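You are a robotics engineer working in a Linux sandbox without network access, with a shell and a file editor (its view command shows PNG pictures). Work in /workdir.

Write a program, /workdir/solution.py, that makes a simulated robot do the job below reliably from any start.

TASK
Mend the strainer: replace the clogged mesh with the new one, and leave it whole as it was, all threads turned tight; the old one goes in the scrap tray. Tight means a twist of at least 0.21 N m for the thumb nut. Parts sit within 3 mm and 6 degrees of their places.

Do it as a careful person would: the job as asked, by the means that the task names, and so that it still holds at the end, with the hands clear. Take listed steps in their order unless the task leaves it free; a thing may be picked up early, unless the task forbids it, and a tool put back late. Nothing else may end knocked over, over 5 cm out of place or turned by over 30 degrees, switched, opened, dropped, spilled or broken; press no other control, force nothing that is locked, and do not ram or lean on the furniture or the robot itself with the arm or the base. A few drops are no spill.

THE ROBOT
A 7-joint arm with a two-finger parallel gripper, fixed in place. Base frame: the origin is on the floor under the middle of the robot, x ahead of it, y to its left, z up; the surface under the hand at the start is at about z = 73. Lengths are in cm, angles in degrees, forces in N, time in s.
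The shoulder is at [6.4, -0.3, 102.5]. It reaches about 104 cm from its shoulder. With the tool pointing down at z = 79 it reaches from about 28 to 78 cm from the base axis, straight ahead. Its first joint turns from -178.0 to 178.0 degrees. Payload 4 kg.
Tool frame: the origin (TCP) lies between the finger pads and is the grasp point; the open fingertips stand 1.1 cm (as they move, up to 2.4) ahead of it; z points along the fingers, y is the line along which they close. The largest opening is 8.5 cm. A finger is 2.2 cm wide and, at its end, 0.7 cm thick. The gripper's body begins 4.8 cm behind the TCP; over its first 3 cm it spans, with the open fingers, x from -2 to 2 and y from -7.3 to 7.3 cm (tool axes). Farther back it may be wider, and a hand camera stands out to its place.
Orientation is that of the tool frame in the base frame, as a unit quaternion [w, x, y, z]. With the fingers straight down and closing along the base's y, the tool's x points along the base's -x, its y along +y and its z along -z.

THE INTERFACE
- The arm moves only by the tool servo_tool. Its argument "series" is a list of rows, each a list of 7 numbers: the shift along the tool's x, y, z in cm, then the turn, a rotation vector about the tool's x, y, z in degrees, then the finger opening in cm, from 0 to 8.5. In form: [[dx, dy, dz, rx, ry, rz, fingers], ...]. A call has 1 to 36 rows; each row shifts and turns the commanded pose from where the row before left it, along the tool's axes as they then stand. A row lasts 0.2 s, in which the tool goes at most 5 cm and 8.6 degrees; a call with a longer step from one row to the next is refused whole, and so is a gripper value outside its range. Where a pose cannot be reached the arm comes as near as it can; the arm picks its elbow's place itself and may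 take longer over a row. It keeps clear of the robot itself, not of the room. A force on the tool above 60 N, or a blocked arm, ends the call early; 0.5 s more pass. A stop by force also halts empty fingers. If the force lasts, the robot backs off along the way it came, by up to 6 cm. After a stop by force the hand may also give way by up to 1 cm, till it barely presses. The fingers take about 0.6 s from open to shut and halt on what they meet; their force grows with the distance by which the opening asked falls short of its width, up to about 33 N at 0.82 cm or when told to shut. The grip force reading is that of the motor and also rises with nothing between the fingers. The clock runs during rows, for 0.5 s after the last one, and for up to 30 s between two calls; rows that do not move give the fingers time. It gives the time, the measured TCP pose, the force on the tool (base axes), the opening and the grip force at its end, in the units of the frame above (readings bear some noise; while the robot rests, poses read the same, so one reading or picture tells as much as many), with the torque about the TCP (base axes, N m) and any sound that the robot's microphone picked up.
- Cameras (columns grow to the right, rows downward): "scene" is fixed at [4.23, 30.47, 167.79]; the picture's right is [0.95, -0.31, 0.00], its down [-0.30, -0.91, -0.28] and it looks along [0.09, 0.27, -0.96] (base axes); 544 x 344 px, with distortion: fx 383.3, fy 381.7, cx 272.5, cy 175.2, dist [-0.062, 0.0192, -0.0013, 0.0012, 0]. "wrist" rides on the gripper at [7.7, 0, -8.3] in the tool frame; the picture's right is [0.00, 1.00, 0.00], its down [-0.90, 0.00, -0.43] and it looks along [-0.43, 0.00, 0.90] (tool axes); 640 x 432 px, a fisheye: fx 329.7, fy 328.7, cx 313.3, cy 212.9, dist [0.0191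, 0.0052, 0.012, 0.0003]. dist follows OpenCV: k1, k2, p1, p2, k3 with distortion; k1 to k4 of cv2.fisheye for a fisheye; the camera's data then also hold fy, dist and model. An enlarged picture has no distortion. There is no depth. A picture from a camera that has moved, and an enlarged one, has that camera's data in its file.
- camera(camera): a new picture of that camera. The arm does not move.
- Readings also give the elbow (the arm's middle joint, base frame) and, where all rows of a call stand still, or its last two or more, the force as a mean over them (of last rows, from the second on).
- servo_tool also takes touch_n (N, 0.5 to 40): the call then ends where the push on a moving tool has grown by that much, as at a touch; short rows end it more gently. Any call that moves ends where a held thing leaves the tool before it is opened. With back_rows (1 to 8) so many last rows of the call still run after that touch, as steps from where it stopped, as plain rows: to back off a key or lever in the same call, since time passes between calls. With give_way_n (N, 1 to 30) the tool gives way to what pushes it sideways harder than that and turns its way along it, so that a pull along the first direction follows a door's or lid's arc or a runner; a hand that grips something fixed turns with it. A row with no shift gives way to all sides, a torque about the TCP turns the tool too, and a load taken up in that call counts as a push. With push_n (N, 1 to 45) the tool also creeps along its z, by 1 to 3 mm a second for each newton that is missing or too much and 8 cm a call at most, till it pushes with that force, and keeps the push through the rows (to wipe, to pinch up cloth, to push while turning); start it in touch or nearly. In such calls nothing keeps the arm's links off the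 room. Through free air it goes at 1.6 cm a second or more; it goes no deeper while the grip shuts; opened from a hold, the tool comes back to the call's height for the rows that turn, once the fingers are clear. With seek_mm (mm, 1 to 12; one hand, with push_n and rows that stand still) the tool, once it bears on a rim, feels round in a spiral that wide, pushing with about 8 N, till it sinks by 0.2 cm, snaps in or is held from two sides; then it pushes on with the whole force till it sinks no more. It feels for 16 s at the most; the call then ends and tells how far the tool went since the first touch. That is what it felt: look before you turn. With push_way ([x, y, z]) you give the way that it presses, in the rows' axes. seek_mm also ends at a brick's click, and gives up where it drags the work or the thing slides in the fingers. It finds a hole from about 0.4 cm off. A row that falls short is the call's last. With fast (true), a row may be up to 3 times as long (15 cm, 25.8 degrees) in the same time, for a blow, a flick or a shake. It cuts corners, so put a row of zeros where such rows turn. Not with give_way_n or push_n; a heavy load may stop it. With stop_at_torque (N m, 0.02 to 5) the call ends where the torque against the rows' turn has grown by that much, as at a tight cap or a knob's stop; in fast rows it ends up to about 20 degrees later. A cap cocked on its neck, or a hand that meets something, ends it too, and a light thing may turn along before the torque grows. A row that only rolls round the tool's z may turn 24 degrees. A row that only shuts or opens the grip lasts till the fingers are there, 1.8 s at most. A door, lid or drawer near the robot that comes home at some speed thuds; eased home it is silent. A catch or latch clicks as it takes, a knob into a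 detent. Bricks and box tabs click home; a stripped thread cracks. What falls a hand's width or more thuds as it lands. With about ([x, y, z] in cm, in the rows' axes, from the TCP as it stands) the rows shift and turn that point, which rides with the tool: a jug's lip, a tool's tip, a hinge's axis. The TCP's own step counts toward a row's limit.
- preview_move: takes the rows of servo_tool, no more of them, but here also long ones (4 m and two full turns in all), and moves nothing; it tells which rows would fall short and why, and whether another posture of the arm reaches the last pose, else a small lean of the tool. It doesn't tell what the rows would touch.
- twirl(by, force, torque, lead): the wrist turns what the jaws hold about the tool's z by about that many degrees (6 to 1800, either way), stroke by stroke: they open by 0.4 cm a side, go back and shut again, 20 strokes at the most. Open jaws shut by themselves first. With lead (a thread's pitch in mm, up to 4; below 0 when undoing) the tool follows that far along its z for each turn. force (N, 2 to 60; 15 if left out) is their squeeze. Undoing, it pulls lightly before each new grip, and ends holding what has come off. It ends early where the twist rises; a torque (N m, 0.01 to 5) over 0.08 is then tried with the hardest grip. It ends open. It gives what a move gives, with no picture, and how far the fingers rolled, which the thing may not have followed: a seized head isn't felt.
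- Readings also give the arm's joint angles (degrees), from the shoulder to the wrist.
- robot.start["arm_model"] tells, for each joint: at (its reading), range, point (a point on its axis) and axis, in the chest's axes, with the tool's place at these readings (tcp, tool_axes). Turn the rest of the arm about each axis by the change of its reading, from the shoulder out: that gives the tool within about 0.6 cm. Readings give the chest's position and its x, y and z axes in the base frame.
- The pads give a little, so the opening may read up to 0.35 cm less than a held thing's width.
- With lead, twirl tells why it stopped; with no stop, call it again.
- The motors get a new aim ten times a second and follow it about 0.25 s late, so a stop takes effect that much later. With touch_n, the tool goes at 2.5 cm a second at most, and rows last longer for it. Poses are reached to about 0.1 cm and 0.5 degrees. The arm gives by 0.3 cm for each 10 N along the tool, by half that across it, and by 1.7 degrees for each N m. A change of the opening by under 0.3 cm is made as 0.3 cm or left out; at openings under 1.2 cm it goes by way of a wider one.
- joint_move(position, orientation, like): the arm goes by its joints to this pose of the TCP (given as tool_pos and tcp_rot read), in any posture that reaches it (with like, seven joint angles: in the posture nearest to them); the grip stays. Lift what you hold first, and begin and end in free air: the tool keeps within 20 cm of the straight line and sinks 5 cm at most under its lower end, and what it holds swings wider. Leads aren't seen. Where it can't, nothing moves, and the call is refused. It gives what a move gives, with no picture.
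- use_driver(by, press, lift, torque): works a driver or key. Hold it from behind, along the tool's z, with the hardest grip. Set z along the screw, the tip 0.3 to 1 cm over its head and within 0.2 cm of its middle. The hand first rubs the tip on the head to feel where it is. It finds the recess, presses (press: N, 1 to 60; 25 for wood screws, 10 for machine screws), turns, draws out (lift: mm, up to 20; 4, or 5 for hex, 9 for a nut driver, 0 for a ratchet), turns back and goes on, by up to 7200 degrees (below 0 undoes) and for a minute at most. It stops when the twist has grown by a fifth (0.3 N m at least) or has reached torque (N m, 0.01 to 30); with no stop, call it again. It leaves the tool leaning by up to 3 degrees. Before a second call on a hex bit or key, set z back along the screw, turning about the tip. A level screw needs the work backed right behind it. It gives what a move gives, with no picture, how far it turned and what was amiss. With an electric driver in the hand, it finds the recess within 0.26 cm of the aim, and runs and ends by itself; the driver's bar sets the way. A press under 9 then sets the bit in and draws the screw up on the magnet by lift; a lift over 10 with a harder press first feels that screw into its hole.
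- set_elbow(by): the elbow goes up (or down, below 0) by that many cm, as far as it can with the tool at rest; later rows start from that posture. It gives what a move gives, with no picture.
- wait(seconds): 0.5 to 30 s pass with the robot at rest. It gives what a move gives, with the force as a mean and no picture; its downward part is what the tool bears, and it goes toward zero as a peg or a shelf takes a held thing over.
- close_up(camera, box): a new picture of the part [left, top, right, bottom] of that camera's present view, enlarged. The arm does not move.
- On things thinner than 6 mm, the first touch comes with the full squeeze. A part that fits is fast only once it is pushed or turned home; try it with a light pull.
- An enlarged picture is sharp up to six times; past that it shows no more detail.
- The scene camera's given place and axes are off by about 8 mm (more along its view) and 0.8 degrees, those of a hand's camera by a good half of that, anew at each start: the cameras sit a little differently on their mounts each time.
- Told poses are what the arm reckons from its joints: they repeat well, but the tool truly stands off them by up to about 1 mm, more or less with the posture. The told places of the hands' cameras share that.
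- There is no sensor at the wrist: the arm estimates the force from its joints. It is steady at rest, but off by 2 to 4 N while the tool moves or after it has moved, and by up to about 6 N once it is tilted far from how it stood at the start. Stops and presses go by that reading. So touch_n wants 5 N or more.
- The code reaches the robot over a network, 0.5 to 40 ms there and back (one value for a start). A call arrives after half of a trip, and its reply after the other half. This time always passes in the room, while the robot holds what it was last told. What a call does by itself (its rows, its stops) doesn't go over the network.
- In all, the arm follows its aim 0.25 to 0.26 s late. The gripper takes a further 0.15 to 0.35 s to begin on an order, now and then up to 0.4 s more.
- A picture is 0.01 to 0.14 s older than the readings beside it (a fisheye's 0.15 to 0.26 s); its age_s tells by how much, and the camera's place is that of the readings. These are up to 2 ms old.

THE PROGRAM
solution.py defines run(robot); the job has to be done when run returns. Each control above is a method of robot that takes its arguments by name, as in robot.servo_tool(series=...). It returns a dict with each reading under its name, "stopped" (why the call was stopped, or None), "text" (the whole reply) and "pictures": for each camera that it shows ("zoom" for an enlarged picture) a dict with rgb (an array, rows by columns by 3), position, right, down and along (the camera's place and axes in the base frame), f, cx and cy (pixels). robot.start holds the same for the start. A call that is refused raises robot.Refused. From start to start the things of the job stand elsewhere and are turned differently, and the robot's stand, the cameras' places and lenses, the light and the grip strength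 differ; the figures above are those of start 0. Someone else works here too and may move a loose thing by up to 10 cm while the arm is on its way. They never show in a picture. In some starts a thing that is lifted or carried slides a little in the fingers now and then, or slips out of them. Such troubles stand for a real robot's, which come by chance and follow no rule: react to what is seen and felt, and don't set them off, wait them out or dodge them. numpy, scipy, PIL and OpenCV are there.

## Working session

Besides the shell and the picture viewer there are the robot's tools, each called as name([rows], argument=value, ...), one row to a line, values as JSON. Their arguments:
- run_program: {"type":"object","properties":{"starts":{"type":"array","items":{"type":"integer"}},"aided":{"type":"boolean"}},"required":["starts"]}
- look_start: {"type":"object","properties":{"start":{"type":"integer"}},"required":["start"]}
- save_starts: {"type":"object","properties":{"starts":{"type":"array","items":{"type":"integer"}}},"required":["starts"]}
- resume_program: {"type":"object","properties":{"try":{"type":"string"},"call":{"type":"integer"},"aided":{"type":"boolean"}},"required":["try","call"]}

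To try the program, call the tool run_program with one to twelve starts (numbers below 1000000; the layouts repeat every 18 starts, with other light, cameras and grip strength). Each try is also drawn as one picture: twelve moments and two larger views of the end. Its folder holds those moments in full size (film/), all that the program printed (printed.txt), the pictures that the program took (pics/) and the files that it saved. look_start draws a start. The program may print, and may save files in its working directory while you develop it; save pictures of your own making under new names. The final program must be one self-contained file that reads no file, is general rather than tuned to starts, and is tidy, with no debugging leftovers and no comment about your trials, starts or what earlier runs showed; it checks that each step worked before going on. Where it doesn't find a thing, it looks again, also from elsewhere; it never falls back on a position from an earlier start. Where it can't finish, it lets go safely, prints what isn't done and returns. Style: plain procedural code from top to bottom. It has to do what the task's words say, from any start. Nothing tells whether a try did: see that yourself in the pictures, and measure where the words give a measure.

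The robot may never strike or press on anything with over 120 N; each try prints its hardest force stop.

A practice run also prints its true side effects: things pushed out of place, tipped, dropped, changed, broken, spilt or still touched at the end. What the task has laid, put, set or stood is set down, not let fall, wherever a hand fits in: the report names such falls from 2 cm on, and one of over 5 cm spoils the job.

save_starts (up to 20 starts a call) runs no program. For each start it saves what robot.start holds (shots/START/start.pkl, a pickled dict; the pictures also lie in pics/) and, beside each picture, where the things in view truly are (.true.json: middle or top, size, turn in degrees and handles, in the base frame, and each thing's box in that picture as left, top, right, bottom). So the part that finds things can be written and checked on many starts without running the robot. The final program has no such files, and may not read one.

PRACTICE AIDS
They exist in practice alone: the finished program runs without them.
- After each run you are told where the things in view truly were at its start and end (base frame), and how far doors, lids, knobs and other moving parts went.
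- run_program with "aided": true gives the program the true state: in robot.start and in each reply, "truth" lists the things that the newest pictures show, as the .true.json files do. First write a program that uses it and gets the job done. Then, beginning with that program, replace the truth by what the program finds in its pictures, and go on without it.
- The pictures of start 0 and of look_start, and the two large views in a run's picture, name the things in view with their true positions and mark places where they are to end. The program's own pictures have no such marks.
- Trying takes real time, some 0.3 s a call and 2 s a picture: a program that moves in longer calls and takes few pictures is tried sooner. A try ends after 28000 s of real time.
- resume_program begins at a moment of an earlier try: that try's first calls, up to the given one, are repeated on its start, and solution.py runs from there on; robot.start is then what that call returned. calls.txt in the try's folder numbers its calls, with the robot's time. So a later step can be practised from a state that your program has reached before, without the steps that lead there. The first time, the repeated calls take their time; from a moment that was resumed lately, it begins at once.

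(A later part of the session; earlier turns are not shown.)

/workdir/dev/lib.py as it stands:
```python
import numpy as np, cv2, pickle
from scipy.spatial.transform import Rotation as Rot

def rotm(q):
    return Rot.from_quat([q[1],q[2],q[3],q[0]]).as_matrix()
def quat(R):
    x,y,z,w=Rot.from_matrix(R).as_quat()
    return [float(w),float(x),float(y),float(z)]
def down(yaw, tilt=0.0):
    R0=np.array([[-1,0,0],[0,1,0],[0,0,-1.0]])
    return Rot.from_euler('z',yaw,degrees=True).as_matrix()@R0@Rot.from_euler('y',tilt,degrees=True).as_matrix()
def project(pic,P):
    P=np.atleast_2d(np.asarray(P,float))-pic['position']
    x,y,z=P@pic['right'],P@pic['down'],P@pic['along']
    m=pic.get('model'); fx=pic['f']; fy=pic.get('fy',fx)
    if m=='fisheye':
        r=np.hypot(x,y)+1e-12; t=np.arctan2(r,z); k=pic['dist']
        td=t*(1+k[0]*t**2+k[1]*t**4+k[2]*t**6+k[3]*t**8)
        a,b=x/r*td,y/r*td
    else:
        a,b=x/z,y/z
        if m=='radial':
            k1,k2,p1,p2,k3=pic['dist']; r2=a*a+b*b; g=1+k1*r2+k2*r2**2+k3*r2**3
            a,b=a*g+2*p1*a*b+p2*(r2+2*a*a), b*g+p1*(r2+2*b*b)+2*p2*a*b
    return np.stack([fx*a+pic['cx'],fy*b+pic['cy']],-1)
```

View /workdir/runs/002_start10/film.png

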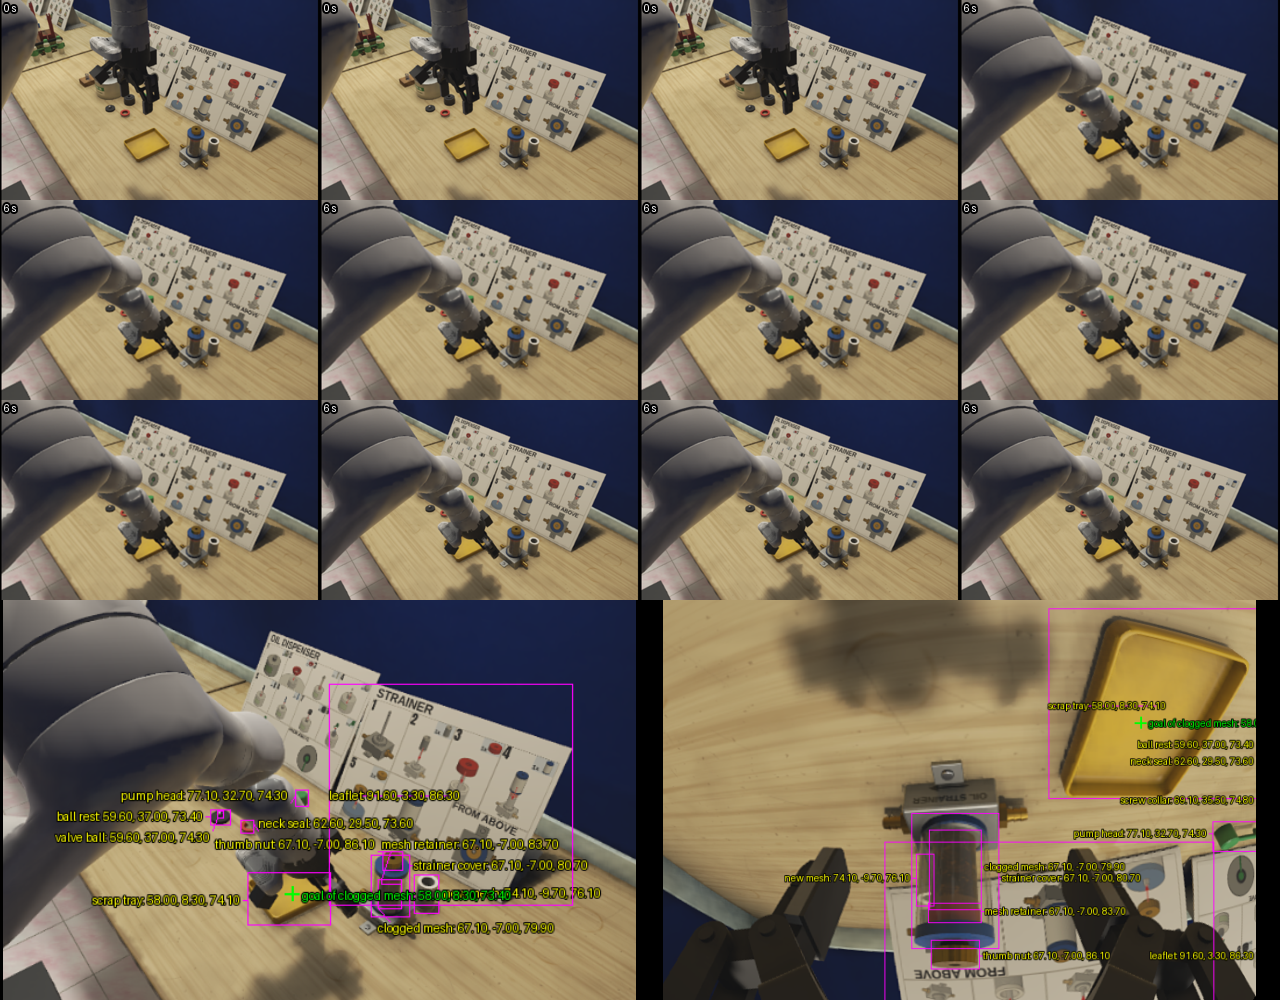

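View /workdir/runs/002_start10/pics/001_zoom.png

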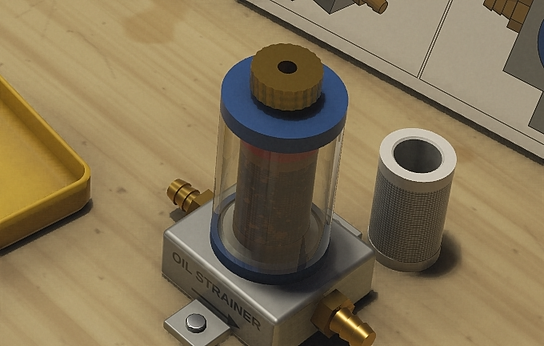

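View /workdir/runs/002_start10/pics/002_zoom.png

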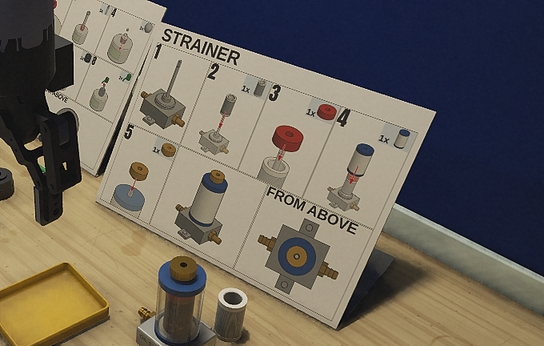

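View /workdir/runs/002_start10/pics/004_wrist.png

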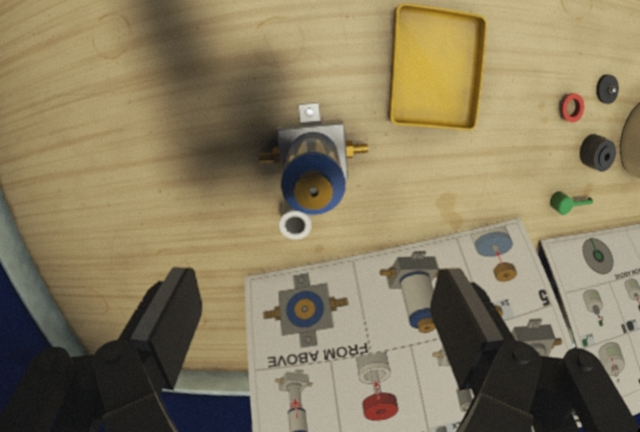

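View /workdir/runs/002_start10/pics/007_zoom.png

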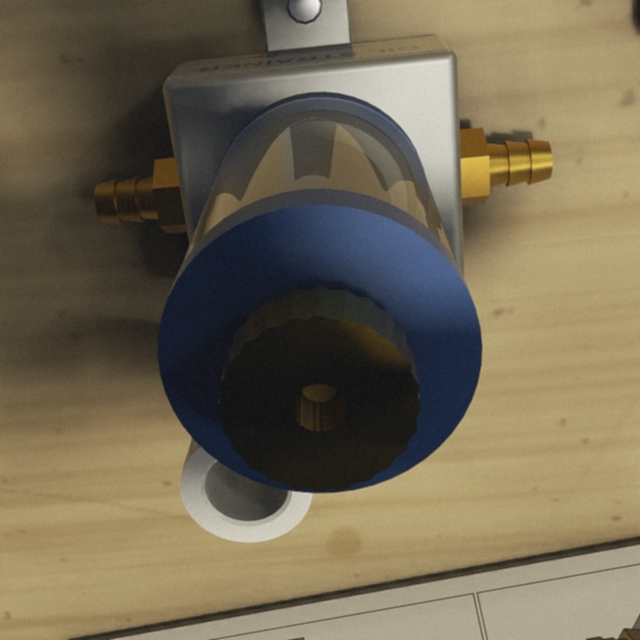

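View /workdir/runs/002_start10/pics/006_wrist.png

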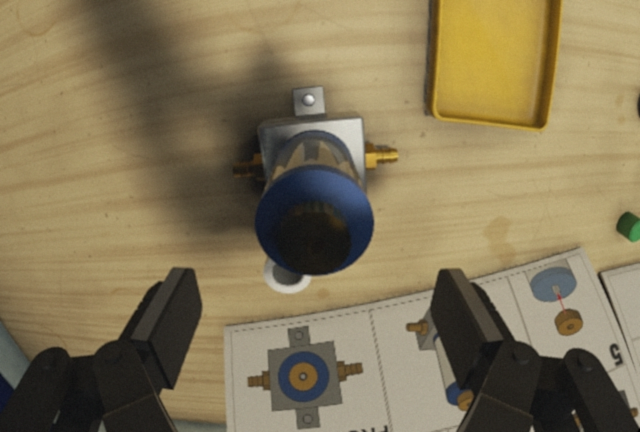

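```bash
cd /workdir; cat > dev/explore_head.py <<'EOF'

S={}
def rows_to(p,R,gap,step=4.5,astep=8.0):
    p0,R0=S['p'],S['R']
    rv=Rot.from_matrix(R0.T@R).as_rotvec()
    n=int(max(1,np.ceil(np.linalg.norm(p-p0)/step),np.ceil(np.degrees(np.linalg.norm(rv))/astep)))
    rows=[];Rc=R0
    for i in range(n):
        d=Rc.T@((p-p0)/n)
        rows.append([*map(float,d),*map(float,np.degrees(rv/n)),gap])
        Rc=Rc@Rot.from_rotvec(rv/n).as_matrix()
    return rows
def note(r,tag=''):
    S['p']=np.array(r['tool_pos'],float);S['R']=rotm(r['tcp_rot'])
    print('==',tag,' | '.join(l for l in r['text'].split('\n') if not l.startswith(('chest','elbow'))))
    return r
def go(robot,p,R,gap,step=4.5,**kw):
    rows=rows_to(np.array(p,float),R,gap,step)
    for i in range(0,len(rows),36):
        r=note(robot.servo_tool(series=rows[i:i+36],**kw),'go %s'%np.round(p,2))
    return r
def grip(robot,gap):
    return note(robot.servo_tool(series=[[0,0,0,0,0,0,gap]]*3),'grip')
def zoom(robot,P,half=100,cam='wrist'):
    r=robot.camera(camera=cam);pic=r['pictures'][cam]
    H,W=pic['rgb'].shape[:2]
    u,v=project(pic,P)[0]
    u=min(max(u,half),W-half);v=min(max(v,half),H-half)
    z=robot.close_up(camera=cam,box=[int(u-half),int(v-half),int(u+half),int(v+half)])
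    print('truth',[(t['name'],t.get('centre'),t['yaw'],t.get('tilt')) for t in r.get('truth',[]) if 'mesh' in t['name'] or 'nut' in t['name'] or 'cover' in t['name']])
    return z
EOF
cat dev/lib.py dev/explore_head.py > solution.py
cat >> solution.py <<'EOF'
def run(robot):
    note(robot.start)
    T={t['name']:t for t in robot.start['truth']}
    c=np.array(T['thumb nut']['centre'])
    robot.close_up(camera='scene',box=[285,80,400,200])
    robot.close_up(camera='scene',box=[370,90,490,210])
    az=np.degrees(np.arctan2(c[1],c[0]-6))
    R=down(az-90)
    note(robot.joint_move(position=list(c+[0,0,15]),orientation=quat(R),like=[az,45,0,60,0,75,90]),'jm')
    go(robot,c+[0,0,3],R,5.0)
    zoom(robot,c)
    go(robot,c+[0,0,0.6],R,5.0)
    grip(robot,0)
    zoom(robot,c)
    note(robot.twirl(by=-360,force=30,lead=-1.0),'twirl')
    zoom(robot,c)
    note(robot.twirl(by=-360,force=30,lead=-1.0),'twirl')
    zoom(robot,c)
    note(robot.twirl(by=-1800,force=20,lead=-1.0),'twirl')
    zoom(robot,c)
EOF
```

```text
(no output)
```

run_program(starts=[10], aided=true)

```text
start 10: the program ran to its end; ended at 160 s after 19 calls; force stops 0; side effects: none; picture: runs/003_start10/film.png
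truly, at the start (base frame, cm): new mesh middle [74.1, -9.7, 76.1], turned -147.0 degrees; mesh retainer middle [67.1, -7.0, 83.7], turned -90.0 degrees; strainer cover middle [67.1, -7.0, 80.7], turned -90.0 degrees; thumb nut middle [67.1, -7.0, 86.1], turned -90.0 degrees; clogged mesh middle [67.1, -7.0, 79.9], turned -90.0 degrees; scrap top [58.0, 8.3, 73.4], turned -96.0 degrees; scrap tray middle [58.0, 8.3, 74.1], turned -96.0 degrees
truly, at the end (base frame, cm): new mesh middle [74.1, -9.7, 76.1], turned -147.0 degrees; mesh retainer middle [67.1, -7.0, 83.7], turned -90.0 degrees; strainer cover middle [67.1, -7.0, 80.7], turned -90.0 degrees; thumb nut middle [67.1, -7.0, 86.7], turned 6.0 degrees; clogged mesh middle [67.1, -7.0, 79.9], turned -90.0 degrees; scrap top [58.0, 8.3, 73.4], turned -96.0 degrees; scrap tray middle [58.0, 8.3, 74.1], turned -96.0 degrees; leaflet middle [91.6, 3.3, 86.3], turned -82.0 degrees; neck seal middle [62.6, 29.5, 73.6], turned -90.0 degrees; pump head middle [77.1, 32.7, 74.3], turned -180.0 degrees; screw collar middle [69.1, 35.5, 74.8], turned 90.0 degrees
0.23, 0.15, -0.03] | finger_gap: 5.08 | finger_force: 2.3 | joint angles: [-3.6, 50.1, 6.7, 60.7, -5.5, 69.5, 93.4] | joints allow a turn about the tool's z of: [300.0, -110.0]
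== grip time_s: 9.7 | tool_pos: [67.06, -6.93, 87.71] | tcp_rot: [0.0, 0.746, 0.666, 0.0] | wrist_force: [-7.5, 1.0, 13.0] | mean force: [-5.4, 0.18, 13.08] | torque: [0.16, 0.21, -0.09] | finger_gap: 3.16 | finger_force: 34.1 | joint angles: [-3.6, 49.6, 6.7, 61.1, -5.5, 69.6, 93.4] | joints allow a turn about the tool's z of: [300.0, -110.0]
truth [('new mesh', [74.1, -9.7, 76.1], -147.0, 0), ('mesh retainer', [67.1, -7.0, 83.7], -90.0, 0), ('strainer cover', [67.1, -7.0, 80.7], -90.0, 0), ('thumb nut', [67.1, -7.0, 86.1], -90.0, 0), ('clogged mesh', [67.1, -7.0, 79.9], -90.0, 0)]
== twirl time_s: 47.3 | tool_pos: [67.06, -7.07, 87.81] | tcp_rot: [-0.003, 0.747, 0.665, -0.003] | wrist_force: [-1.8, -0.7, -1.1] | mean force: [-1.75, -0.73, -1.13] | torque: [0.24, -0.16, -0.05] | finger_gap: 4.76 | finger_force: 0.0 | joint angles: [-8.6, 50.1, -4.3, 60.0, 3.7, 70.4, 87.8] | fingers rolled: -360.0 | strokes: 3
truth [('new mesh', [74.1, -9.7, 76.1], -147.0, 0), ('mesh retainer', [67.1, -7.0, 83.7], -90.0, 0), ('strainer cover', [67.1, -7.0, 80.7], -90.0, 0), ('thumb nut', [67.1, -7.0, 86.3], -90.0, 0), ('clogged mesh', [67.1, -7.0, 79.9], -90.0, 0)]
== twirl time_s: 86.3 | tool_pos: [67.05, -7.11, 87.92] | tcp_rot: [0.003, 0.745, 0.667, -0.006] | wrist_force: [-2.0, 0.6, 0.4] | mean force: [-2.11, 0.62, 0.43] | torque: [-0.02, -0.48, -0.09] | finger_gap: 4.76 | finger_force: 0.0 | joint angles: [-10.8, 50.3, -10.0, 60.2, 8.9, 70.5, 85.0] | fingers rolled: -360.0 | strokes: 3
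truth [('new mesh', [74.1, -9.7, 76.1], -147.0, 0), ('mesh retainer', [67.1, -7.0, 83.7], -90.0, 0), ('strainer cover', [67.1, -7.0, 80.7], -90.0, 0), ('thumb nut', [67.1, -7.0, 86.4], -89.0, 0), ('clogged mesh', [67.1, -7.0, 79.9], -90.0, 0)]
== twirl time_s: 160.1 | tool_pos: [67.03, -7.07, 88.16] | tcp_rot: [0.004, 0.053, 0.999, -0.003] | wrist_force: [-2.2, -1.6, -1.0] | mean force: [-2.24, -1.54, -1.02] | torque: [0.36, -0.3, -0.02] | finger_gap: 4.73 | finger_force: 0.1 | joint angles: [-21.1, 53.5, -34.7, 60.7, 28.9, 73.0, 163.7] | fingers rolled: -810.0 | strokes: 6
truth [('new mesh', [74.1, -9.7, 76.1], -147.0, 0), ('mesh retainer', [67.1, -7.0, 83.7], -90.0, 0), ('strainer cover', [67.1, -7.0, 80.7], -90.0, 0), ('thumb nut', [67.1, -7.0, 86.7], 6.0, 0), ('clogged mesh', [67.1, -7.0, 79.9], -90.0, 0)]
```

```bash
cd /workdir; cat runs/003_start10/printed.txt | cut -c1-520; ls runs/003_start10/pics
```

```text
==  time_s: 0.0 | tool_pos: [45.6, -5.53, 107.45] | tcp_rot: [-0.001, 0.001, 1.0, -0.001] | wrist_force: [-0.5, -0.4, 0.1] | torque: [0.07, -0.06, 0.02] | finger_gap: 8.53 | finger_force: 0.0 | joint angles: [-56.8, 37.6, -89.6, 85.5, 37.7, 93.4, 149.7]
== jm time_s: 5.0 | tool_pos: [67.1, -7.03, 101.06] | tcp_rot: [0.001, 0.745, 0.667, 0.0] | wrist_force: [-2.9, -0.7, -0.8] | torque: [0.24, -0.41, -0.17] | finger_gap: 8.53 | finger_force: 0.2 | joint angles: [-4.5, 45.4, 6.1, 44.6, -4.3, 90.1, 92.4]
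== go [67.1 -7.  89.1] time_s: 6.3 | tool_pos: [67.03, -6.98, 89.15] | tcp_rot: [-0.001, 0.748, 0.663, -0.001] | wrist_force: [-1.1, -1.3, -2.1] | torque: [0.28, -0.24, -0.12] | finger_gap: 5.05 | finger_force: 0.0 | joint angles: [-3.5, 48.9, 7.1, 59.9, -5.6, 71.7, 93.1] | joints allow a turn about the tool's z of: [290.0, -100.0]
truth [('new mesh', [74.1, -9.7, 76.1], -147.0, 0), ('mesh retainer', [67.1, -7.0, 83.7], -90.0, 0), ('strainer cover', [67.1, -7.0, 80.7], -90.0, 0), ('thumb nut', [67.1, -7.0, 86.1], -90.0, 0), ('clogged mesh', [67.1, -7.0, 79.9], -90.0, 0)]
== go [67.1 -7.  86.7] time_s: 7.8 | tool_pos: [67.26, -6.91, 87.42] | tcp_rot: [0.0, 0.745, 0.667, 0.0] | wrist_force: [-0.8, -0.8, 12.2] | torque: [0.23, 0.15, -0.03] | finger_gap: 5.08 | finger_force: 2.3 | joint angles: [-3.6, 50.1, 6.7, 60.7, -5.5, 69.5, 93.4] | joints allow a turn about the tool's z of: [300.0, -110.0]
== grip time_s: 9.7 | tool_pos: [67.06, -6.93, 87.71] | tcp_rot: [0.0, 0.746, 0.666, 0.0] | wrist_force: [-7.5, 1.0, 13.0] | mean force: [-5.4, 0.18, 13.08] | torque: [0.16, 0.21, -0.09] | finger_gap: 3.16 | finger_force: 34.1 | joint angles: [-3.6, 49.6, 6.7, 61.1, -5.5, 69.6, 93.4] | joints allow a turn about the tool's z of: [300.0, -110.0]
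truth [('new mesh', [74.1, -9.7, 76.1], -147.0, 0), ('mesh retainer', [67.1, -7.0, 83.7], -90.0, 0), ('strainer cover', [67.1, -7.0, 80.7], -90.0, 0), ('thumb nut', [67.1, -7.0, 86.1], -90.0, 0), ('clogged mesh', [67.1, -7.0, 79.9], -90.0, 0)]
== twirl time_s: 47.3 | tool_pos: [67.06, -7.07, 87.81] | tcp_rot: [-0.003, 0.747, 0.665, -0.003] | wrist_force: [-1.8, -0.7, -1.1] | mean force: [-1.75, -0.73, -1.13] | torque: [0.24, -0.16, -0.05] | finger_gap: 4.76 | finger_force: 0.0 | joint angles: [-8.6, 50.1, -4.3, 60.0, 3.7, 70.4, 87.8] | fingers rolled: -360.0 | strokes: 3
truth [('new mesh', [74.1, -9.7, 76.1], -147.0, 0), ('mesh retainer', [67.1, -7.0, 83.7], -90.0, 0), ('strainer cover', [67.1, -7.0, 80.7], -90.0, 0), ('thumb nut', [67.1, -7.0, 86.3], -90.0, 0), ('clogged mesh', [67.1, -7.0, 79.9], -90.0, 0)]
== twirl time_s: 86.3 | tool_pos: [67.05, -7.11, 87.92] | tcp_rot: [0.003, 0.745, 0.667, -0.006] | wrist_force: [-2.0, 0.6, 0.4] | mean force: [-2.11, 0.62, 0.43] | torque: [-0.02, -0.48, -0.09] | finger_gap: 4.76 | finger_force: 0.0 | joint angles: [-10.8, 50.3, -10.0, 60.2, 8.9, 70.5, 85.0] | fingers rolled: -360.0 | strokes: 3
truth [('new mesh', [74.1, -9.7, 76.1], -147.0, 0), ('mesh retainer', [67.1, -7.0, 83.7], -90.0, 0), ('strainer cover', [67.1, -7.0, 80.7], -90.0, 0), ('thumb nut', [67.1, -7.0, 86.4], -89.0, 0), ('clogged mesh', [67.1, -7.0, 79.9], -90.0, 0)]
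== twirl time_s: 160.1 | tool_pos: [67.03, -7.07, 88.16] | tcp_rot: [0.004, 0.053, 0.999, -0.003] | wrist_force: [-2.2, -1.6, -1.0] | mean force: [-2.24, -1.54, -1.02] | torque: [0.36, -0.3, -0.02] | finger_gap: 4.73 | finger_force: 0.1 | joint angles: [-21.1, 53.5, -34.7, 60.7, 28.9, 73.0, 163.7] | fingers rolled: -810.0 | strokes: 6
truth [('new mesh', [74.1, -9.7, 76.1], -147.0, 0), ('mesh retainer', [67.1, -7.0, 83.7], -90.0, 0), ('strainer cover', [67.1, -7.0, 80.7], -90.0, 0), ('thumb nut', [67.1, -7.0, 86.7], 6.0, 0), ('clogged mesh', [67.1, -7.0, 79.9], -90.0, 0)]
000_scene.json
000_scene.png
000_wrist.json
000_wrist.png
001_zoom.json
001_zoom.png
002_zoom.json
002_zoom.png
006_wrist.json
006_wrist.png
007_zoom.json
007_zoom.png
010_wrist.json
010_wrist.png
011_zoom.json
011_zoom.png
014_wrist.json
014_wrist.png
015_zoom.json
015_zoom.png
018_wrist.json
018_wrist.png
019_zoom.json
019_zoom.png
022_wrist.json
022_wrist.png
023_zoom.json
023_zoom.png
```

View /workdir/runs/003_start10/film.png

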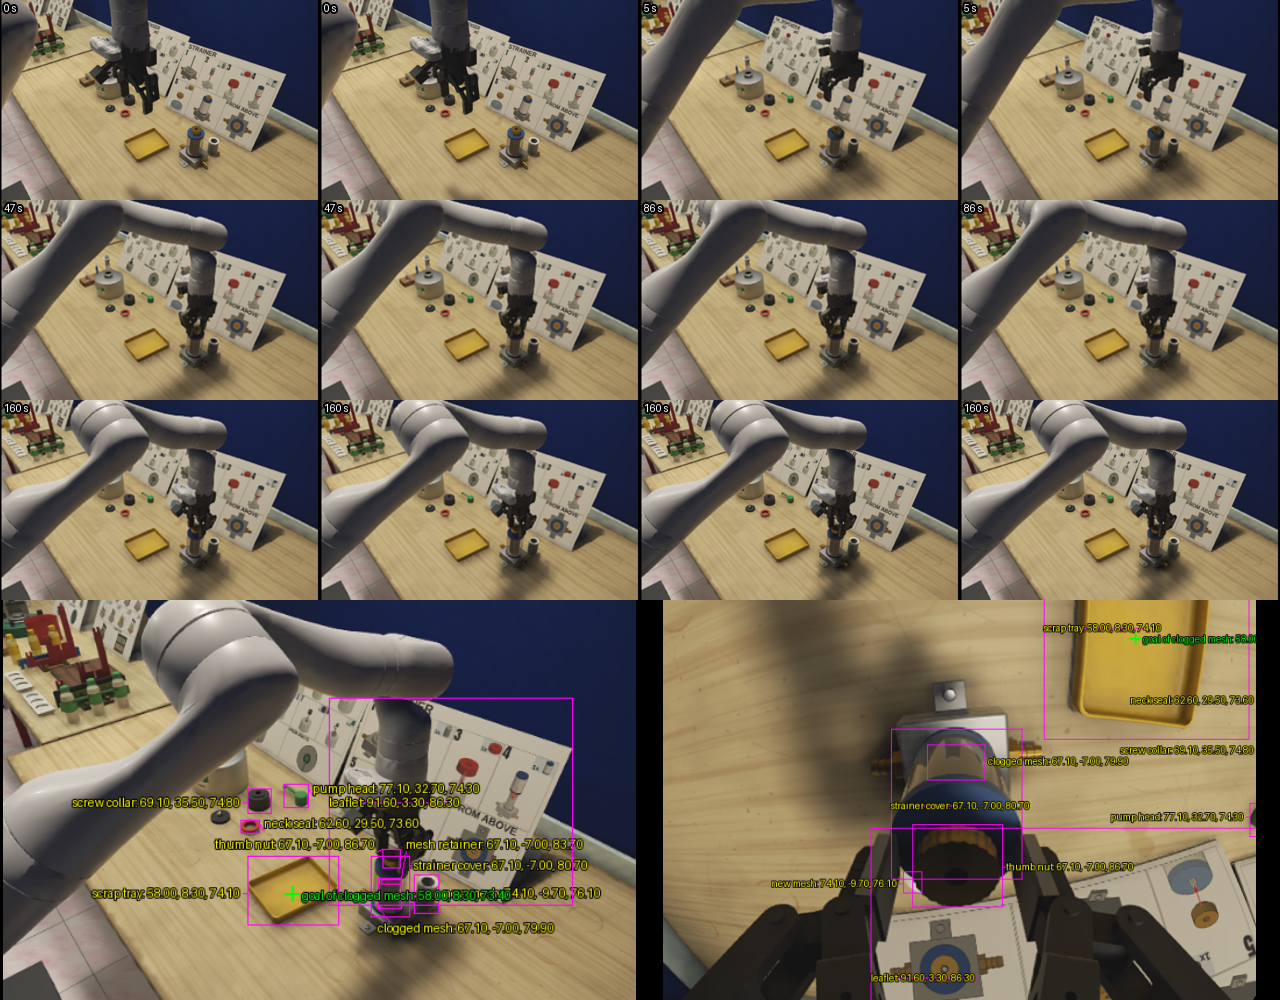

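```bash
cd /workdir; cat > dev/mont.py <<'EOF'
import sys,cv2,numpy as np
out=sys.argv[1];cols=int(sys.argv[2]);size=int(sys.argv[3]);fs=sys.argv[4:]
ims=[]
for f in fs:
    im=cv2.imread(f);s=size/max(im.shape[:2]);im=cv2.resize(im,None,fx=s,fy=s,interpolation=cv2.INTER_AREA if s<1 else cv2.INTER_CUBIC)
    cv2.putText(im,'/'.join(f.split('/')[1::2])[:-4],(4,14),0,0.45,(0,255,0),1);ims.append(im)
H=max(i.shape[0] for i in ims);W=max(i.shape[1] for i in ims)
rows=(len(ims)+cols-1)//cols
g=np.zeros((rows*H,cols*W,3),np.uint8)
for k,im in enumerate(ims):
    g[k//cols*H:k//cols*H+im.shape[0],k%cols*W:k%cols*W+im.shape[1]]=im
cv2.imwrite(out,g)
EOF
p=runs/003_start10/pics; python3 dev/mont.py dev/m.png 3 520 $p/001_zoom.png $p/002_zoom.png $p/007_zoom.png $p/011_zoom.png $p/014_wrist.png $p/023_zoom.png; cat runs/003_start10/calls.txt
cat dev/lib.py dev/explore_head.py > solution.py
cat >> solution.py <<'EOF'
def run(robot):
    note(robot.start)
    c=np.array([67.1,-7.0,86.1])
    az=np.degrees(np.arctan2(c[1],c[0]-6))
    R=down(az-90)
    go(robot,S['p']+[0,0,0.3],R,4.76)
    for i in range(4):
        r=note(robot.twirl(by=-720,force=20,lead=-1.5),'twirl')
        print({k:v for k,v in r.items() if k not in('text','pictures','truth')})
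        zoom(robot,c)
        if r['finger_force']>5: break
    go(robot,S['p']+[0,0,3],S['R'],0)
    zoom(robot,c)
    go(robot,S['p']+[0,0,0],R,0)
    park=np.array([52,-12,75.6])
    go(robot,[*park[:2],S['p'][2]],R,0)
    go(robot,park+[0,0,1],R,0)
    go(robot,park-[0,0,0.6],R,0,step=0.1,touch_n=6)
    grip(robot,5)
    go(robot,park+[0,0,4],R,8.5)
    zoom(robot,park)
    go(robot,[*park[:2],93],R,8.5)
    go(robot,[*c[:2],91],R,8.5)
    zoom(robot,c)
    go(robot,[*c[:2],85.0],R,7.5)
    grip(robot,0)
    zoom(robot,c)
    go(robot,[*c[:2],86.0],R,0,step=0.2)
    go(robot,[*c[:2],98.0],R,0,step=1.5)
    zoom(robot,c+[0,0,8])
    park=np.array([55,-22,82.0])
    go(robot,[*park[:2],S['p'][2]],R,0)
    go(robot,park+[0,0,1],R,0)
    go(robot,park-[0,0,0.6],R,0,step=0.1,touch_n=6)
    grip(robot,8.5)
    go(robot,[*park[:2],93],R,8.5)
    go(robot,[*c[:2],90],R,8.5)
    zoom(robot,c-[0,0,3])
    zoom(robot,c-[0,0,5],half=40,cam='scene')
EOF
```

```text
1 0.0 s close_up
2 0.1 s close_up
3 5.0 s joint_move
4 6.3 s servo_tool
5 6.3 s camera
6 6.4 s close_up
7 7.8 s servo_tool
8 9.7 s servo_tool
9 9.7 s camera
10 9.8 s close_up
11 47.3 s twirl
12 47.3 s camera
13 47.4 s close_up
14 86.3 s twirl
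15 86.4 s camera
16 86.4 s close_up
17 160.1 s twirl
18 160.1 s camera
19 160.1 s close_up
```

View /workdir/dev/m.png

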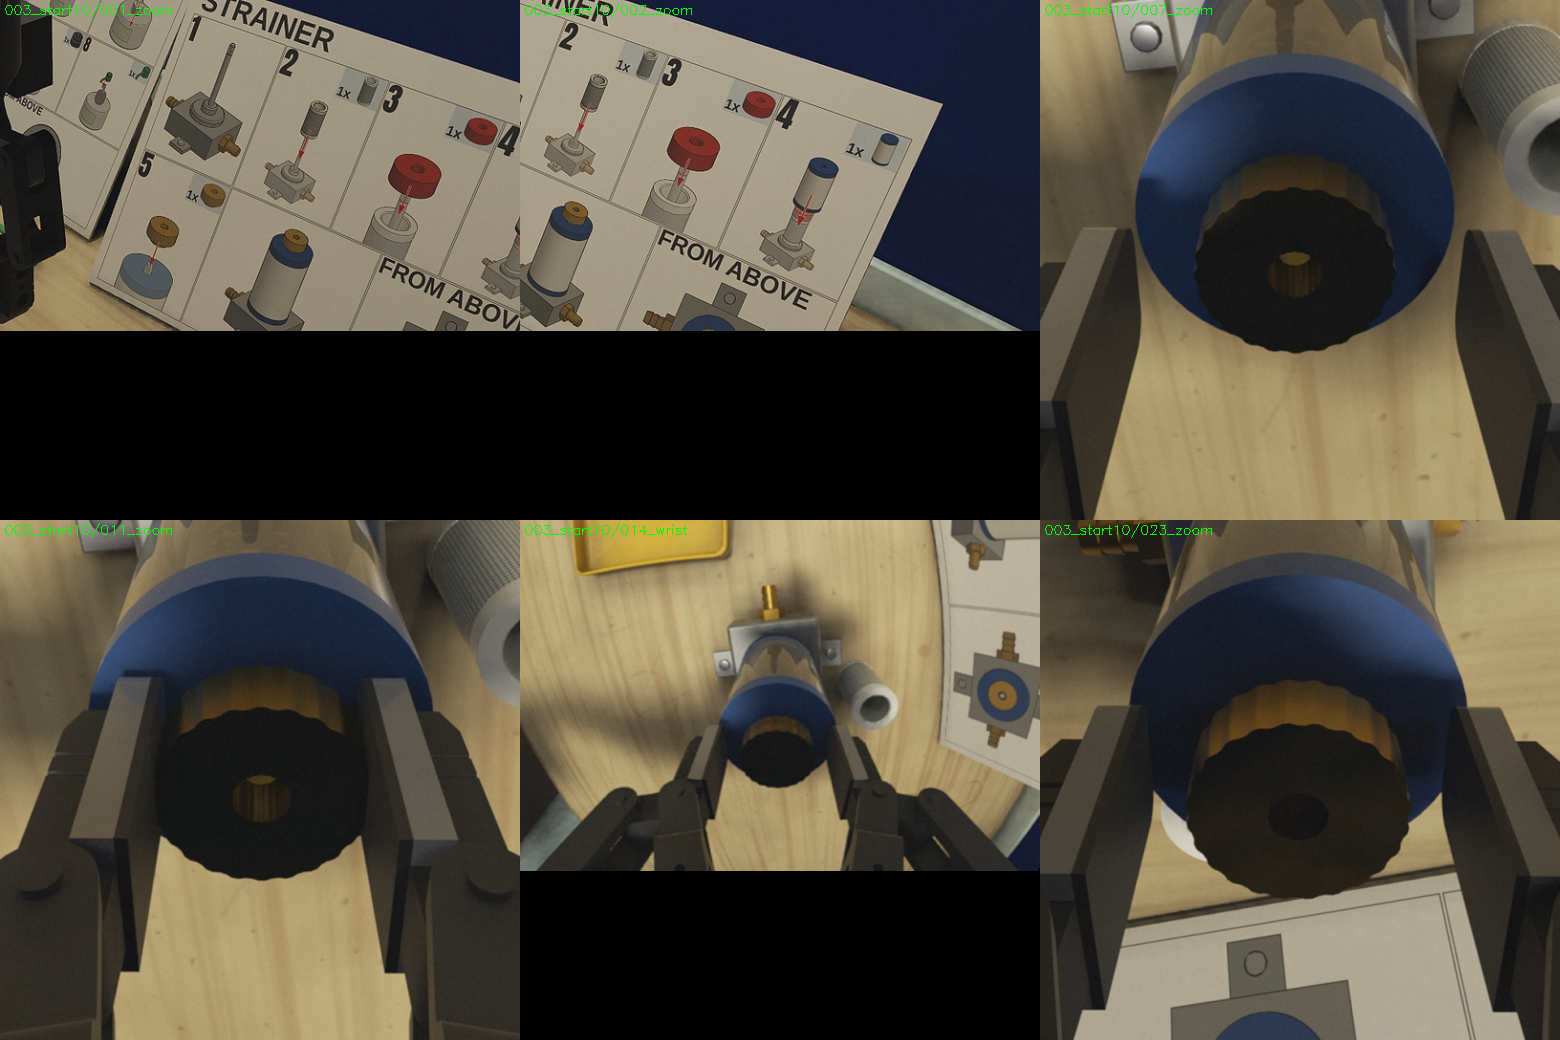

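resume_program(try="003_start10", call=17, aided=true)

```text
start 10: the program ran to its end; ended at 285 s after 40 calls; force stops 0; side effects: none; picture: runs/004_start10/film.png
truly, at the start (base frame, cm): new mesh middle [74.1, -9.7, 76.1], turned -147.0 degrees; mesh retainer middle [67.1, -7.0, 83.7], turned -90.0 degrees; strainer cover middle [67.1, -7.0, 80.7], turned -90.0 degrees; thumb nut middle [67.1, -7.0, 86.1], turned -90.0 degrees; clogged mesh middle [67.1, -7.0, 79.9], turned -90.0 degrees; scrap top [58.0, 8.3, 73.4], turned -96.0 degrees; scrap tray middle [58.0, 8.3, 74.1], turned -96.0 degrees
truly, at the end (base frame, cm): new mesh middle [74.1, -9.7, 76.1], turned -147.0 degrees; mesh retainer middle [67.1, -7.0, 83.7], turned -90.0 degrees; strainer cover middle [55.2, -21.9, 77.7], turned -88.0 degrees; thumb nut middle [52.1, -12.2, 73.8], turned -52.0 degrees; clogged mesh middle [67.1, -7.0, 79.9], turned -90.0 degrees; scrap top [58.0, 8.3, 73.4], turned -96.0 degrees; scrap tray middle [58.0, 8.3, 74.1], turned -96.0 degrees; leaflet middle [91.6, 3.3, 86.3], turned -82.0 degrees; neck seal middle [62.6, 29.5, 73.6], turned -90.0 degrees; pump head middle [77.1, 32.7, 74.3], turned -180.0 degrees; screw collar middle [69.1, 35.5, 74.8], turned 90.0 degrees
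ap: 5.57 | finger_force: 34.3 | joint angles: [-34.8, 35.6, -19.4, 71.0, 11.6, 75.4, 99.8] | joints allow a turn about the tool's z of: [320.0, -100.0]
== go [ 55. -22.  83.] time_s: 277.8 | tool_pos: [55.08, -21.97, 82.92] | tcp_rot: [-0.003, 0.747, 0.665, 0.0] | wrist_force: [-2.2, 0.8, -0.9] | torque: [0.11, -0.12, 0.05] | finger_gap: 5.57 | finger_force: 33.9 | joint angles: [-34.1, 45.0, -17.1, 83.5, 14.7, 53.9, 96.4] | joints allow a turn about the tool's z of: [330.0, -110.0]
== go [ 55.  -22.   81.4] time_s: 280.7 | tool_pos: [55.08, -22.01, 82.22] | tcp_rot: [0.002, 0.747, 0.665, 0.001] | wrist_force: [-1.8, -0.8, 0.5] | torque: [0.09, -0.17, 0.05] | finger_gap: 5.57 | finger_force: 34.0 | joint angles: [-33.9, 45.3, -16.8, 84.4, 15.1, 52.3, 95.9] | joints allow a turn about the tool's z of: [330.0, -110.0] | stopped in row 12: the force on the tool changed by as much as was asked; the commanded pose now lies on the row's line, as far along as the tool got
== grip time_s: 282.2 | tool_pos: [55.08, -22.01, 82.22] | tcp_rot: [0.002, 0.747, 0.665, 0.001] | wrist_force: [-1.7, -0.7, 0.4] | mean force: [-1.65, -0.75, 0.4] | torque: [0.13, -0.17, 0.05] | finger_gap: 8.47 | finger_force: 0.1 | joint angles: [-33.9, 45.3, -16.8, 84.4, 15.1, 52.3, 95.9] | joints allow a turn about the tool's z of: [330.0, -110.0]
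== go [ 55. -22.  93.] time_s: 283.3 | tool_pos: [54.98, -22.0, 93.04] | tcp_rot: [-0.001, 0.745, 0.667, 0.001] | wrist_force: [-2.5, -1.1, -0.8] | torque: [0.12, -0.35, -0.03] | finger_gap: 8.47 | finger_force: 0.0 | joint angles: [-35.1, 37.9, -19.2, 76.6, 12.4, 67.6, 98.7] | joints allow a turn about the tool's z of: [320.0, -110.0]
== go [67.1 -7.  90. ] time_s: 284.9 | tool_pos: [67.16, -6.96, 89.91] | tcp_rot: [0.0, 0.747, 0.665, -0.003] | wrist_force: [-1.7, -2.0, 0.7] | torque: [0.28, -0.26, -0.36] | finger_gap: 8.47 | finger_force: 0.1 | joint angles: [-13.8, 50.1, -17.2, 58.0, 14.0, 73.9, 81.9] | joints allow a turn about the tool's z of: [290.0, -110.0]
truth [('new mesh', [74.1, -9.7, 76.1], -147.0, 0), ('mesh retainer', [67.1, -7.0, 83.7], -90.0, 0), ('strainer cover', [55.2, -21.9, 77.7], -88.0, 0), ('thumb nut', [52.1, -12.2, 73.8], -52.0, 0), ('clogged mesh', [67.1, -7.0, 79.9], -90.0, 0)]
truth [('new mesh', [74.1, -9.7, 76.1], -147.0, 0), ('mesh retainer', [67.1, -7.0, 83.7], -90.0, 0), ('strainer cover', [55.2, -21.9, 77.7], -88.0, 0), ('thumb nut', [52.1, -12.2, 73.8], -52.0, 0), ('clogged mesh', [67.1, -7.0, 79.9], -90.0, 0)]
```

```bash
cd /workdir; cat > dev/pp.py <<'EOF'
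import sys,re
for l in open(sys.argv[1]):
    l=re.sub(r' \| (tcp_rot|joints allow a turn about the tool.s z of): \[[^\]]*\]','',l.rstrip())
    l=l.replace('finger_','').replace('wrist_force','F').replace('joint angles','q').replace('tool_pos','p').replace('time_s: ','t')
    if len(sys.argv)<3: l=re.sub(r' \| q: \[[^\]]*\]','',l)
    print(l[:420])
EOF
python3 dev/pp.py runs/004_start10/printed.txt; ls runs/004_start10/pics/*.png; cat runs/004_start10/calls.txt | tail -25 | tr '\n' ';'; python3 dev/mont.py dev/m.png 4 400 $(ls runs/004_start10/pics/*zoom.png | tail -12)
```

```text
==  t160.1 | p: [67.03, -7.09, 88.13] | F: [-2.2, -1.6, -1.0] | mean force: [-2.24, -1.54, -1.02] | torque: [0.36, -0.3, -0.02] | gap: 4.73 | force: 0.0 | fingers rolled: -810.0 | strokes: 6
== go [67.03 -7.09 88.43] t163.0 | p: [67.1, -7.06, 88.44] | F: [-0.5, -1.2, -0.8] | torque: [0.4, -0.18, 0.05] | gap: 4.73 | force: 0.0
== twirl t242.3 | p: [67.25, -6.83, 88.71] | F: [-3.4, -1.2, 0.9] | mean force: [-2.96, -0.7, 0.9] | torque: [0.24, -0.4, -0.07] | gap: 4.64 | force: 0.0 | fingers rolled: -686.0 | strokes: 7
{'stopped': None, 'time_s': 242.3, 'p': [67.25, -6.83, 88.71], 'tcp_rot': [-0.002, 0.891, 0.454, 0.006], 'F': [-3.4, -1.2, 0.9], 'mean force': [-2.96, -0.7, 0.9], 'torque': [0.24, -0.4, -0.07], 'gap': 4.64, 'force': 0.0, 'q': [-11.1, 49.6, -9.8, 60.1, 7.3, 70.5, 56.3], 'elbow': [37.31, -6.73, 129.89], 'chest position': [-0.0, -0.01, 102.48], 'chest axes': [[1.0, 0.0, 0.0], [0.0, 1.0, 0.0], [0.0, 0.0, 1.0]], 'fingers 
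truth [('new mesh', [74.1, -9.7, 76.1], -147.0, 0), ('mesh retainer', [67.1, -7.0, 83.7], -90.0, 0), ('strainer cover', [67.1, -7.0, 80.7], -90.0, 0), ('thumb nut', [67.1, -7.0, 86.9], -81.0, 0), ('clogged mesh', [67.1, -7.0, 79.9], -90.0, 0)]
== twirl t251.1 | p: [66.68, -7.08, 89.31] | F: [-1.0, -1.1, -2.1] | torque: [0.19, -0.25, -0.23] | gap: 3.07 | force: 35.0 | fingers rolled: -120.0 | strokes: 2 | stopped: it has come off its thread and is still held
{'stopped': 'it has come off its thread and is still held', 'time_s': 251.1, 'p': [66.68, -7.08, 89.31], 'tcp_rot': [0.005, 0.053, 0.999, 0.003], 'F': [-1.0, -1.1, -2.1], 'torque': [0.19, -0.25, -0.23], 'gap': 3.07, 'force': 35.0, 'q': [-22.3, 52.9, -36.6, 60.6, 29.2, 74.2, 163.7], 'elbow': [36.6, -13.3, 128.19], 'chest position': [-0.0, -0.01, 102.48], 'chest axes': [[1.0, 0.0, 0.0], [0.0, 1.0, 0.0], [0.0, 0.0, 1.0]
truth [('new mesh', [74.1, -9.7, 76.1], -147.0, 0), ('mesh retainer', [67.1, -7.0, 83.7], -90.0, 0), ('strainer cover', [67.1, -7.0, 80.7], -90.0, 0), ('thumb nut', [67.1, -7.0, 87.5], 39.0, 1), ('clogged mesh', [67.1, -7.0, 79.9], -90.0, 0)]
== go [66.68 -7.08 92.31] t252.0 | p: [66.68, -7.06, 92.32] | F: [-1.9, 1.2, -0.9] | torque: [-0.19, -0.31, -0.06] | gap: 3.07 | force: 34.6
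truth [('new mesh', [74.1, -9.7, 76.1], -147.0, 0), ('mesh retainer', [67.1, -7.0, 83.7], -90.0, 0), ('strainer cover', [67.1, -7.0, 80.7], -90.0, 0), ('thumb nut', [67.1, -7.0, 90.5], 39.0, 1), ('clogged mesh', [67.1, -7.0, 79.9], -90.0, 0)]
== go [66.68 -7.06 92.32] t254.9 | p: [66.67, -7.02, 92.3] | F: [-0.9, -0.7, 0.6] | torque: [0.26, -0.15, -0.22] | gap: 3.07 | force: 35.3
== go [ 52.  -12.   92.3] t257.0 | p: [52.01, -11.97, 92.26] | F: [-0.6, 0.3, -1.5] | torque: [0.03, -0.13, -0.04] | gap: 3.07 | force: 34.8
== go [ 52.  -12.   76.6] t258.5 | p: [52.06, -11.99, 76.67] | F: [-1.2, -0.1, -0.1] | torque: [0.25, -0.2, 0.07] | gap: 3.07 | force: 35.0
== go [ 52. -12.  75.] t261.9 | p: [52.06, -11.97, 75.62] | F: [-2.8, -0.5, 1.8] | torque: [0.11, -0.59, -0.04] | gap: 3.07 | force: 35.2 | stopped in row 14: the force on the tool changed by as much as was asked; the commanded pose now lies on the row's line, as far along as the tool got
== grip t263.4 | p: [52.06, -11.97, 75.62] | F: [-2.7, -0.5, 1.5] | mean force: [-2.7, -0.5, 1.54] | torque: [0.09, -0.6, -0.01] | gap: 4.99 | force: 0.0
== go [ 52.  -12.   79.6] t264.6 | p: [51.99, -12.02, 79.6] | F: [-0.5, -0.5, -0.6] | torque: [0.17, 0.01, -0.16] | gap: 8.53 | force: 0.1
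truth [('new mesh', [74.1, -9.7, 76.1], -147.0, 0), ('mesh retainer', [67.1, -7.0, 83.7], -90.0, 0), ('strainer cover', [67.1, -7.0, 80.7], -90.0, 0), ('thumb nut', [52.1, -12.2, 73.8], -52.0, 0), ('clogged mesh', [67.1, -7.0, 79.9], -90.0, 0)]
== go [ 52. -12.  93.] t265.8 | p: [51.99, -12.06, 93.04] | F: [-1.3, -1.8, -2.1] | torque: [0.24, -0.22, -0.08] | gap: 8.53 | force: 0.0
== go [67.1 -7.  91. ] t267.1 | p: [67.17, -6.9, 90.93] | F: [-1.5, -0.4, -0.5] | torque: [0.25, -0.29, -0.1] | gap: 8.53 | force: 0.1
truth [('new mesh', [74.1, -9.7, 76.1], -147.0, 0), ('mesh retainer', [67.1, -7.0, 83.7], -90.0, 0), ('strainer cover', [67.1, -7.0, 80.7], -90.0, 0), ('thumb nut', [52.1, -12.2, 73.8], -52.0, 0), ('clogged mesh', [67.1, -7.0, 79.9], -90.0, 0)]
== go [67.1 -7.  85. ] t268.6 | p: [67.13, -7.02, 85.05] | F: [0.7, -2.0, 0.3] | torque: [0.43, -0.02, -0.27] | gap: 7.51 | force: 0.0
== grip t270.3 | p: [67.13, -7.01, 85.06] | F: [0.9, -1.9, 0.5] | mean force: [0.81, -1.96, 0.48] | torque: [0.46, 0.06, -0.27] | gap: 5.57 | force: 34.6
truth [('new mesh', [74.1, -9.7, 76.1], -147.0, 0), ('mesh retainer', [67.1, -7.0, 83.7], -90.0, 0), ('strainer cover', [67.2, -7.0, 80.7], -90.0, 0), ('thumb nut', [52.1, -12.2, 73.8], -52.0, 0), ('clogged mesh', [67.1, -7.0, 79.9], -90.0, 0)]
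== go [67.1 -7.  86. ] t272.6 | p: [66.95, -7.06, 85.99] | F: [-1.2, -0.5, -1.7] | torque: [0.18, -0.17, -0.1] | gap: 5.57 | force: 35.0
== go [67.1 -7.  98. ] t274.9 | p: [67.21, -6.99, 98.02] | F: [-0.6, 0.9, -3.2] | torque: [-0.17, -0.07, -0.19] | gap: 5.57 | force: 34.5
truth [('new mesh', [74.1, -9.7, 76.1], -147.0, 0), ('mesh retainer', [67.1, -7.0, 83.7], -90.0, 0), ('strainer cover', [67.2, -6.9, 93.6], -90.0, 1), ('thumb nut', [52.1, -12.2, 73.8], -52.0, 0), ('clogged mesh', [67.1, -7.0, 79.9], -90.0, 0)]
== go [ 55.   -22.    98.02] t276.5 | p: [55.01, -22.08, 98.03] | F: [-2.4, 0.6, -0.5] | torque: [-0.03, -0.3, -0.19] | gap: 5.57 | force: 34.3
== go [ 55. -22.  83.] t277.8 | p: [55.08, -21.97, 82.92] | F: [-2.2, 0.8, -0.9] | torque: [0.11, -0.12, 0.05] | gap: 5.57 | force: 33.9
== go [ 55.  -22.   81.4] t280.7 | p: [55.08, -22.01, 82.22] | F: [-1.8, -0.8, 0.5] | torque: [0.09, -0.17, 0.05] | gap: 5.57 | force: 34.0 | stopped in row 12: the force on the tool changed by as much as was asked; the commanded pose now lies on the row's line, as far along as the tool got
== grip t282.2 | p: [55.08, -22.01, 82.22] | F: [-1.7, -0.7, 0.4] | mean force: [-1.65, -0.75, 0.4] | torque: [0.13, -0.17, 0.05] | gap: 8.47 | force: 0.1
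== go [ 55. -22.  93.] t283.3 | p: [54.98, -22.0, 93.04] | F: [-2.5, -1.1, -0.8] | torque: [0.12, -0.35, -0.03] | gap: 8.47 | force: 0.0
== go [67.1 -7.  90. ] t284.9 | p: [67.16, -6.96, 89.91] | F: [-1.7, -2.0, 0.7] | torque: [0.28, -0.26, -0.36] | gap: 8.47 | force: 0.1
truth [('new mesh', [74.1, -9.7, 76.1], -147.0, 0), ('mesh retainer', [67.1, -7.0, 83.7], -90.0, 0), ('strainer cover', [55.2, -21.9, 77.7], -88.0, 0), ('thumb nut', [52.1, -12.2, 73.8], -52.0, 0), ('clogged mesh', [67.1, -7.0, 79.9], -90.0, 0)]
truth [('new mesh', [74.1, -9.7, 76.1], -147.0, 0), ('mesh retainer', [67.1, -7.0, 83.7], -90.0, 0), ('strainer cover', [55.2, -21.9, 77.7], -88.0, 0), ('thumb nut', [52.1, -12.2, 73.8], -52.0, 0), ('clogged mesh', [67.1, -7.0, 79.9], -90.0, 0)]
runs/004_start10/pics/026_wrist.png
runs/004_start10/pics/027_zoom.png
runs/004_start10/pics/029_wrist.png
runs/004_start10/pics/030_zoom.png
runs/004_start10/pics/032_wrist.png
runs/004_start10/pics/033_zoom.png
runs/004_start10/pics/041_wrist.png
runs/004_start10/pics/042_zoom.png
runs/004_start10/pics/045_wrist.png
runs/004_start10/pics/046_zoom.png
runs/004_start10/pics/049_wrist.png
runs/004_start10/pics/050_zoom.png
runs/004_start10/pics/054_wrist.png
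runs/004_start10/pics/055_zoom.png
runs/004_start10/pics/062_wrist.png
runs/004_start10/pics/063_zoom.png
runs/004_start10/pics/064_scene.png
runs/004_start10/pics/065_zoom.png
33 264.6 s servo_tool;34 264.6 s camera;35 264.6 s close_up;36 265.8 s servo_tool;37 267.1 s servo_tool;38 267.1 s camera;39 267.1 s close_up;40 268.6 s servo_tool;41 270.3 s servo_tool;42 270.3 s camera;43 270.3 s close_up;44 272.6 s servo_tool;45 274.9 s servo_tool;46 274.9 s camera;47 274.9 s close_up;48 276.5 s servo_tool;49 277.8 s servo_tool;50 280.7 s servo_tool;51 282.2 s servo_tool;52 283.3 s servo_tool;53 284.9 s servo_tool;54 284.9 s camera;55 285.0 s close_up;56 285.0 s camera;57 285.0 s close_up;
```

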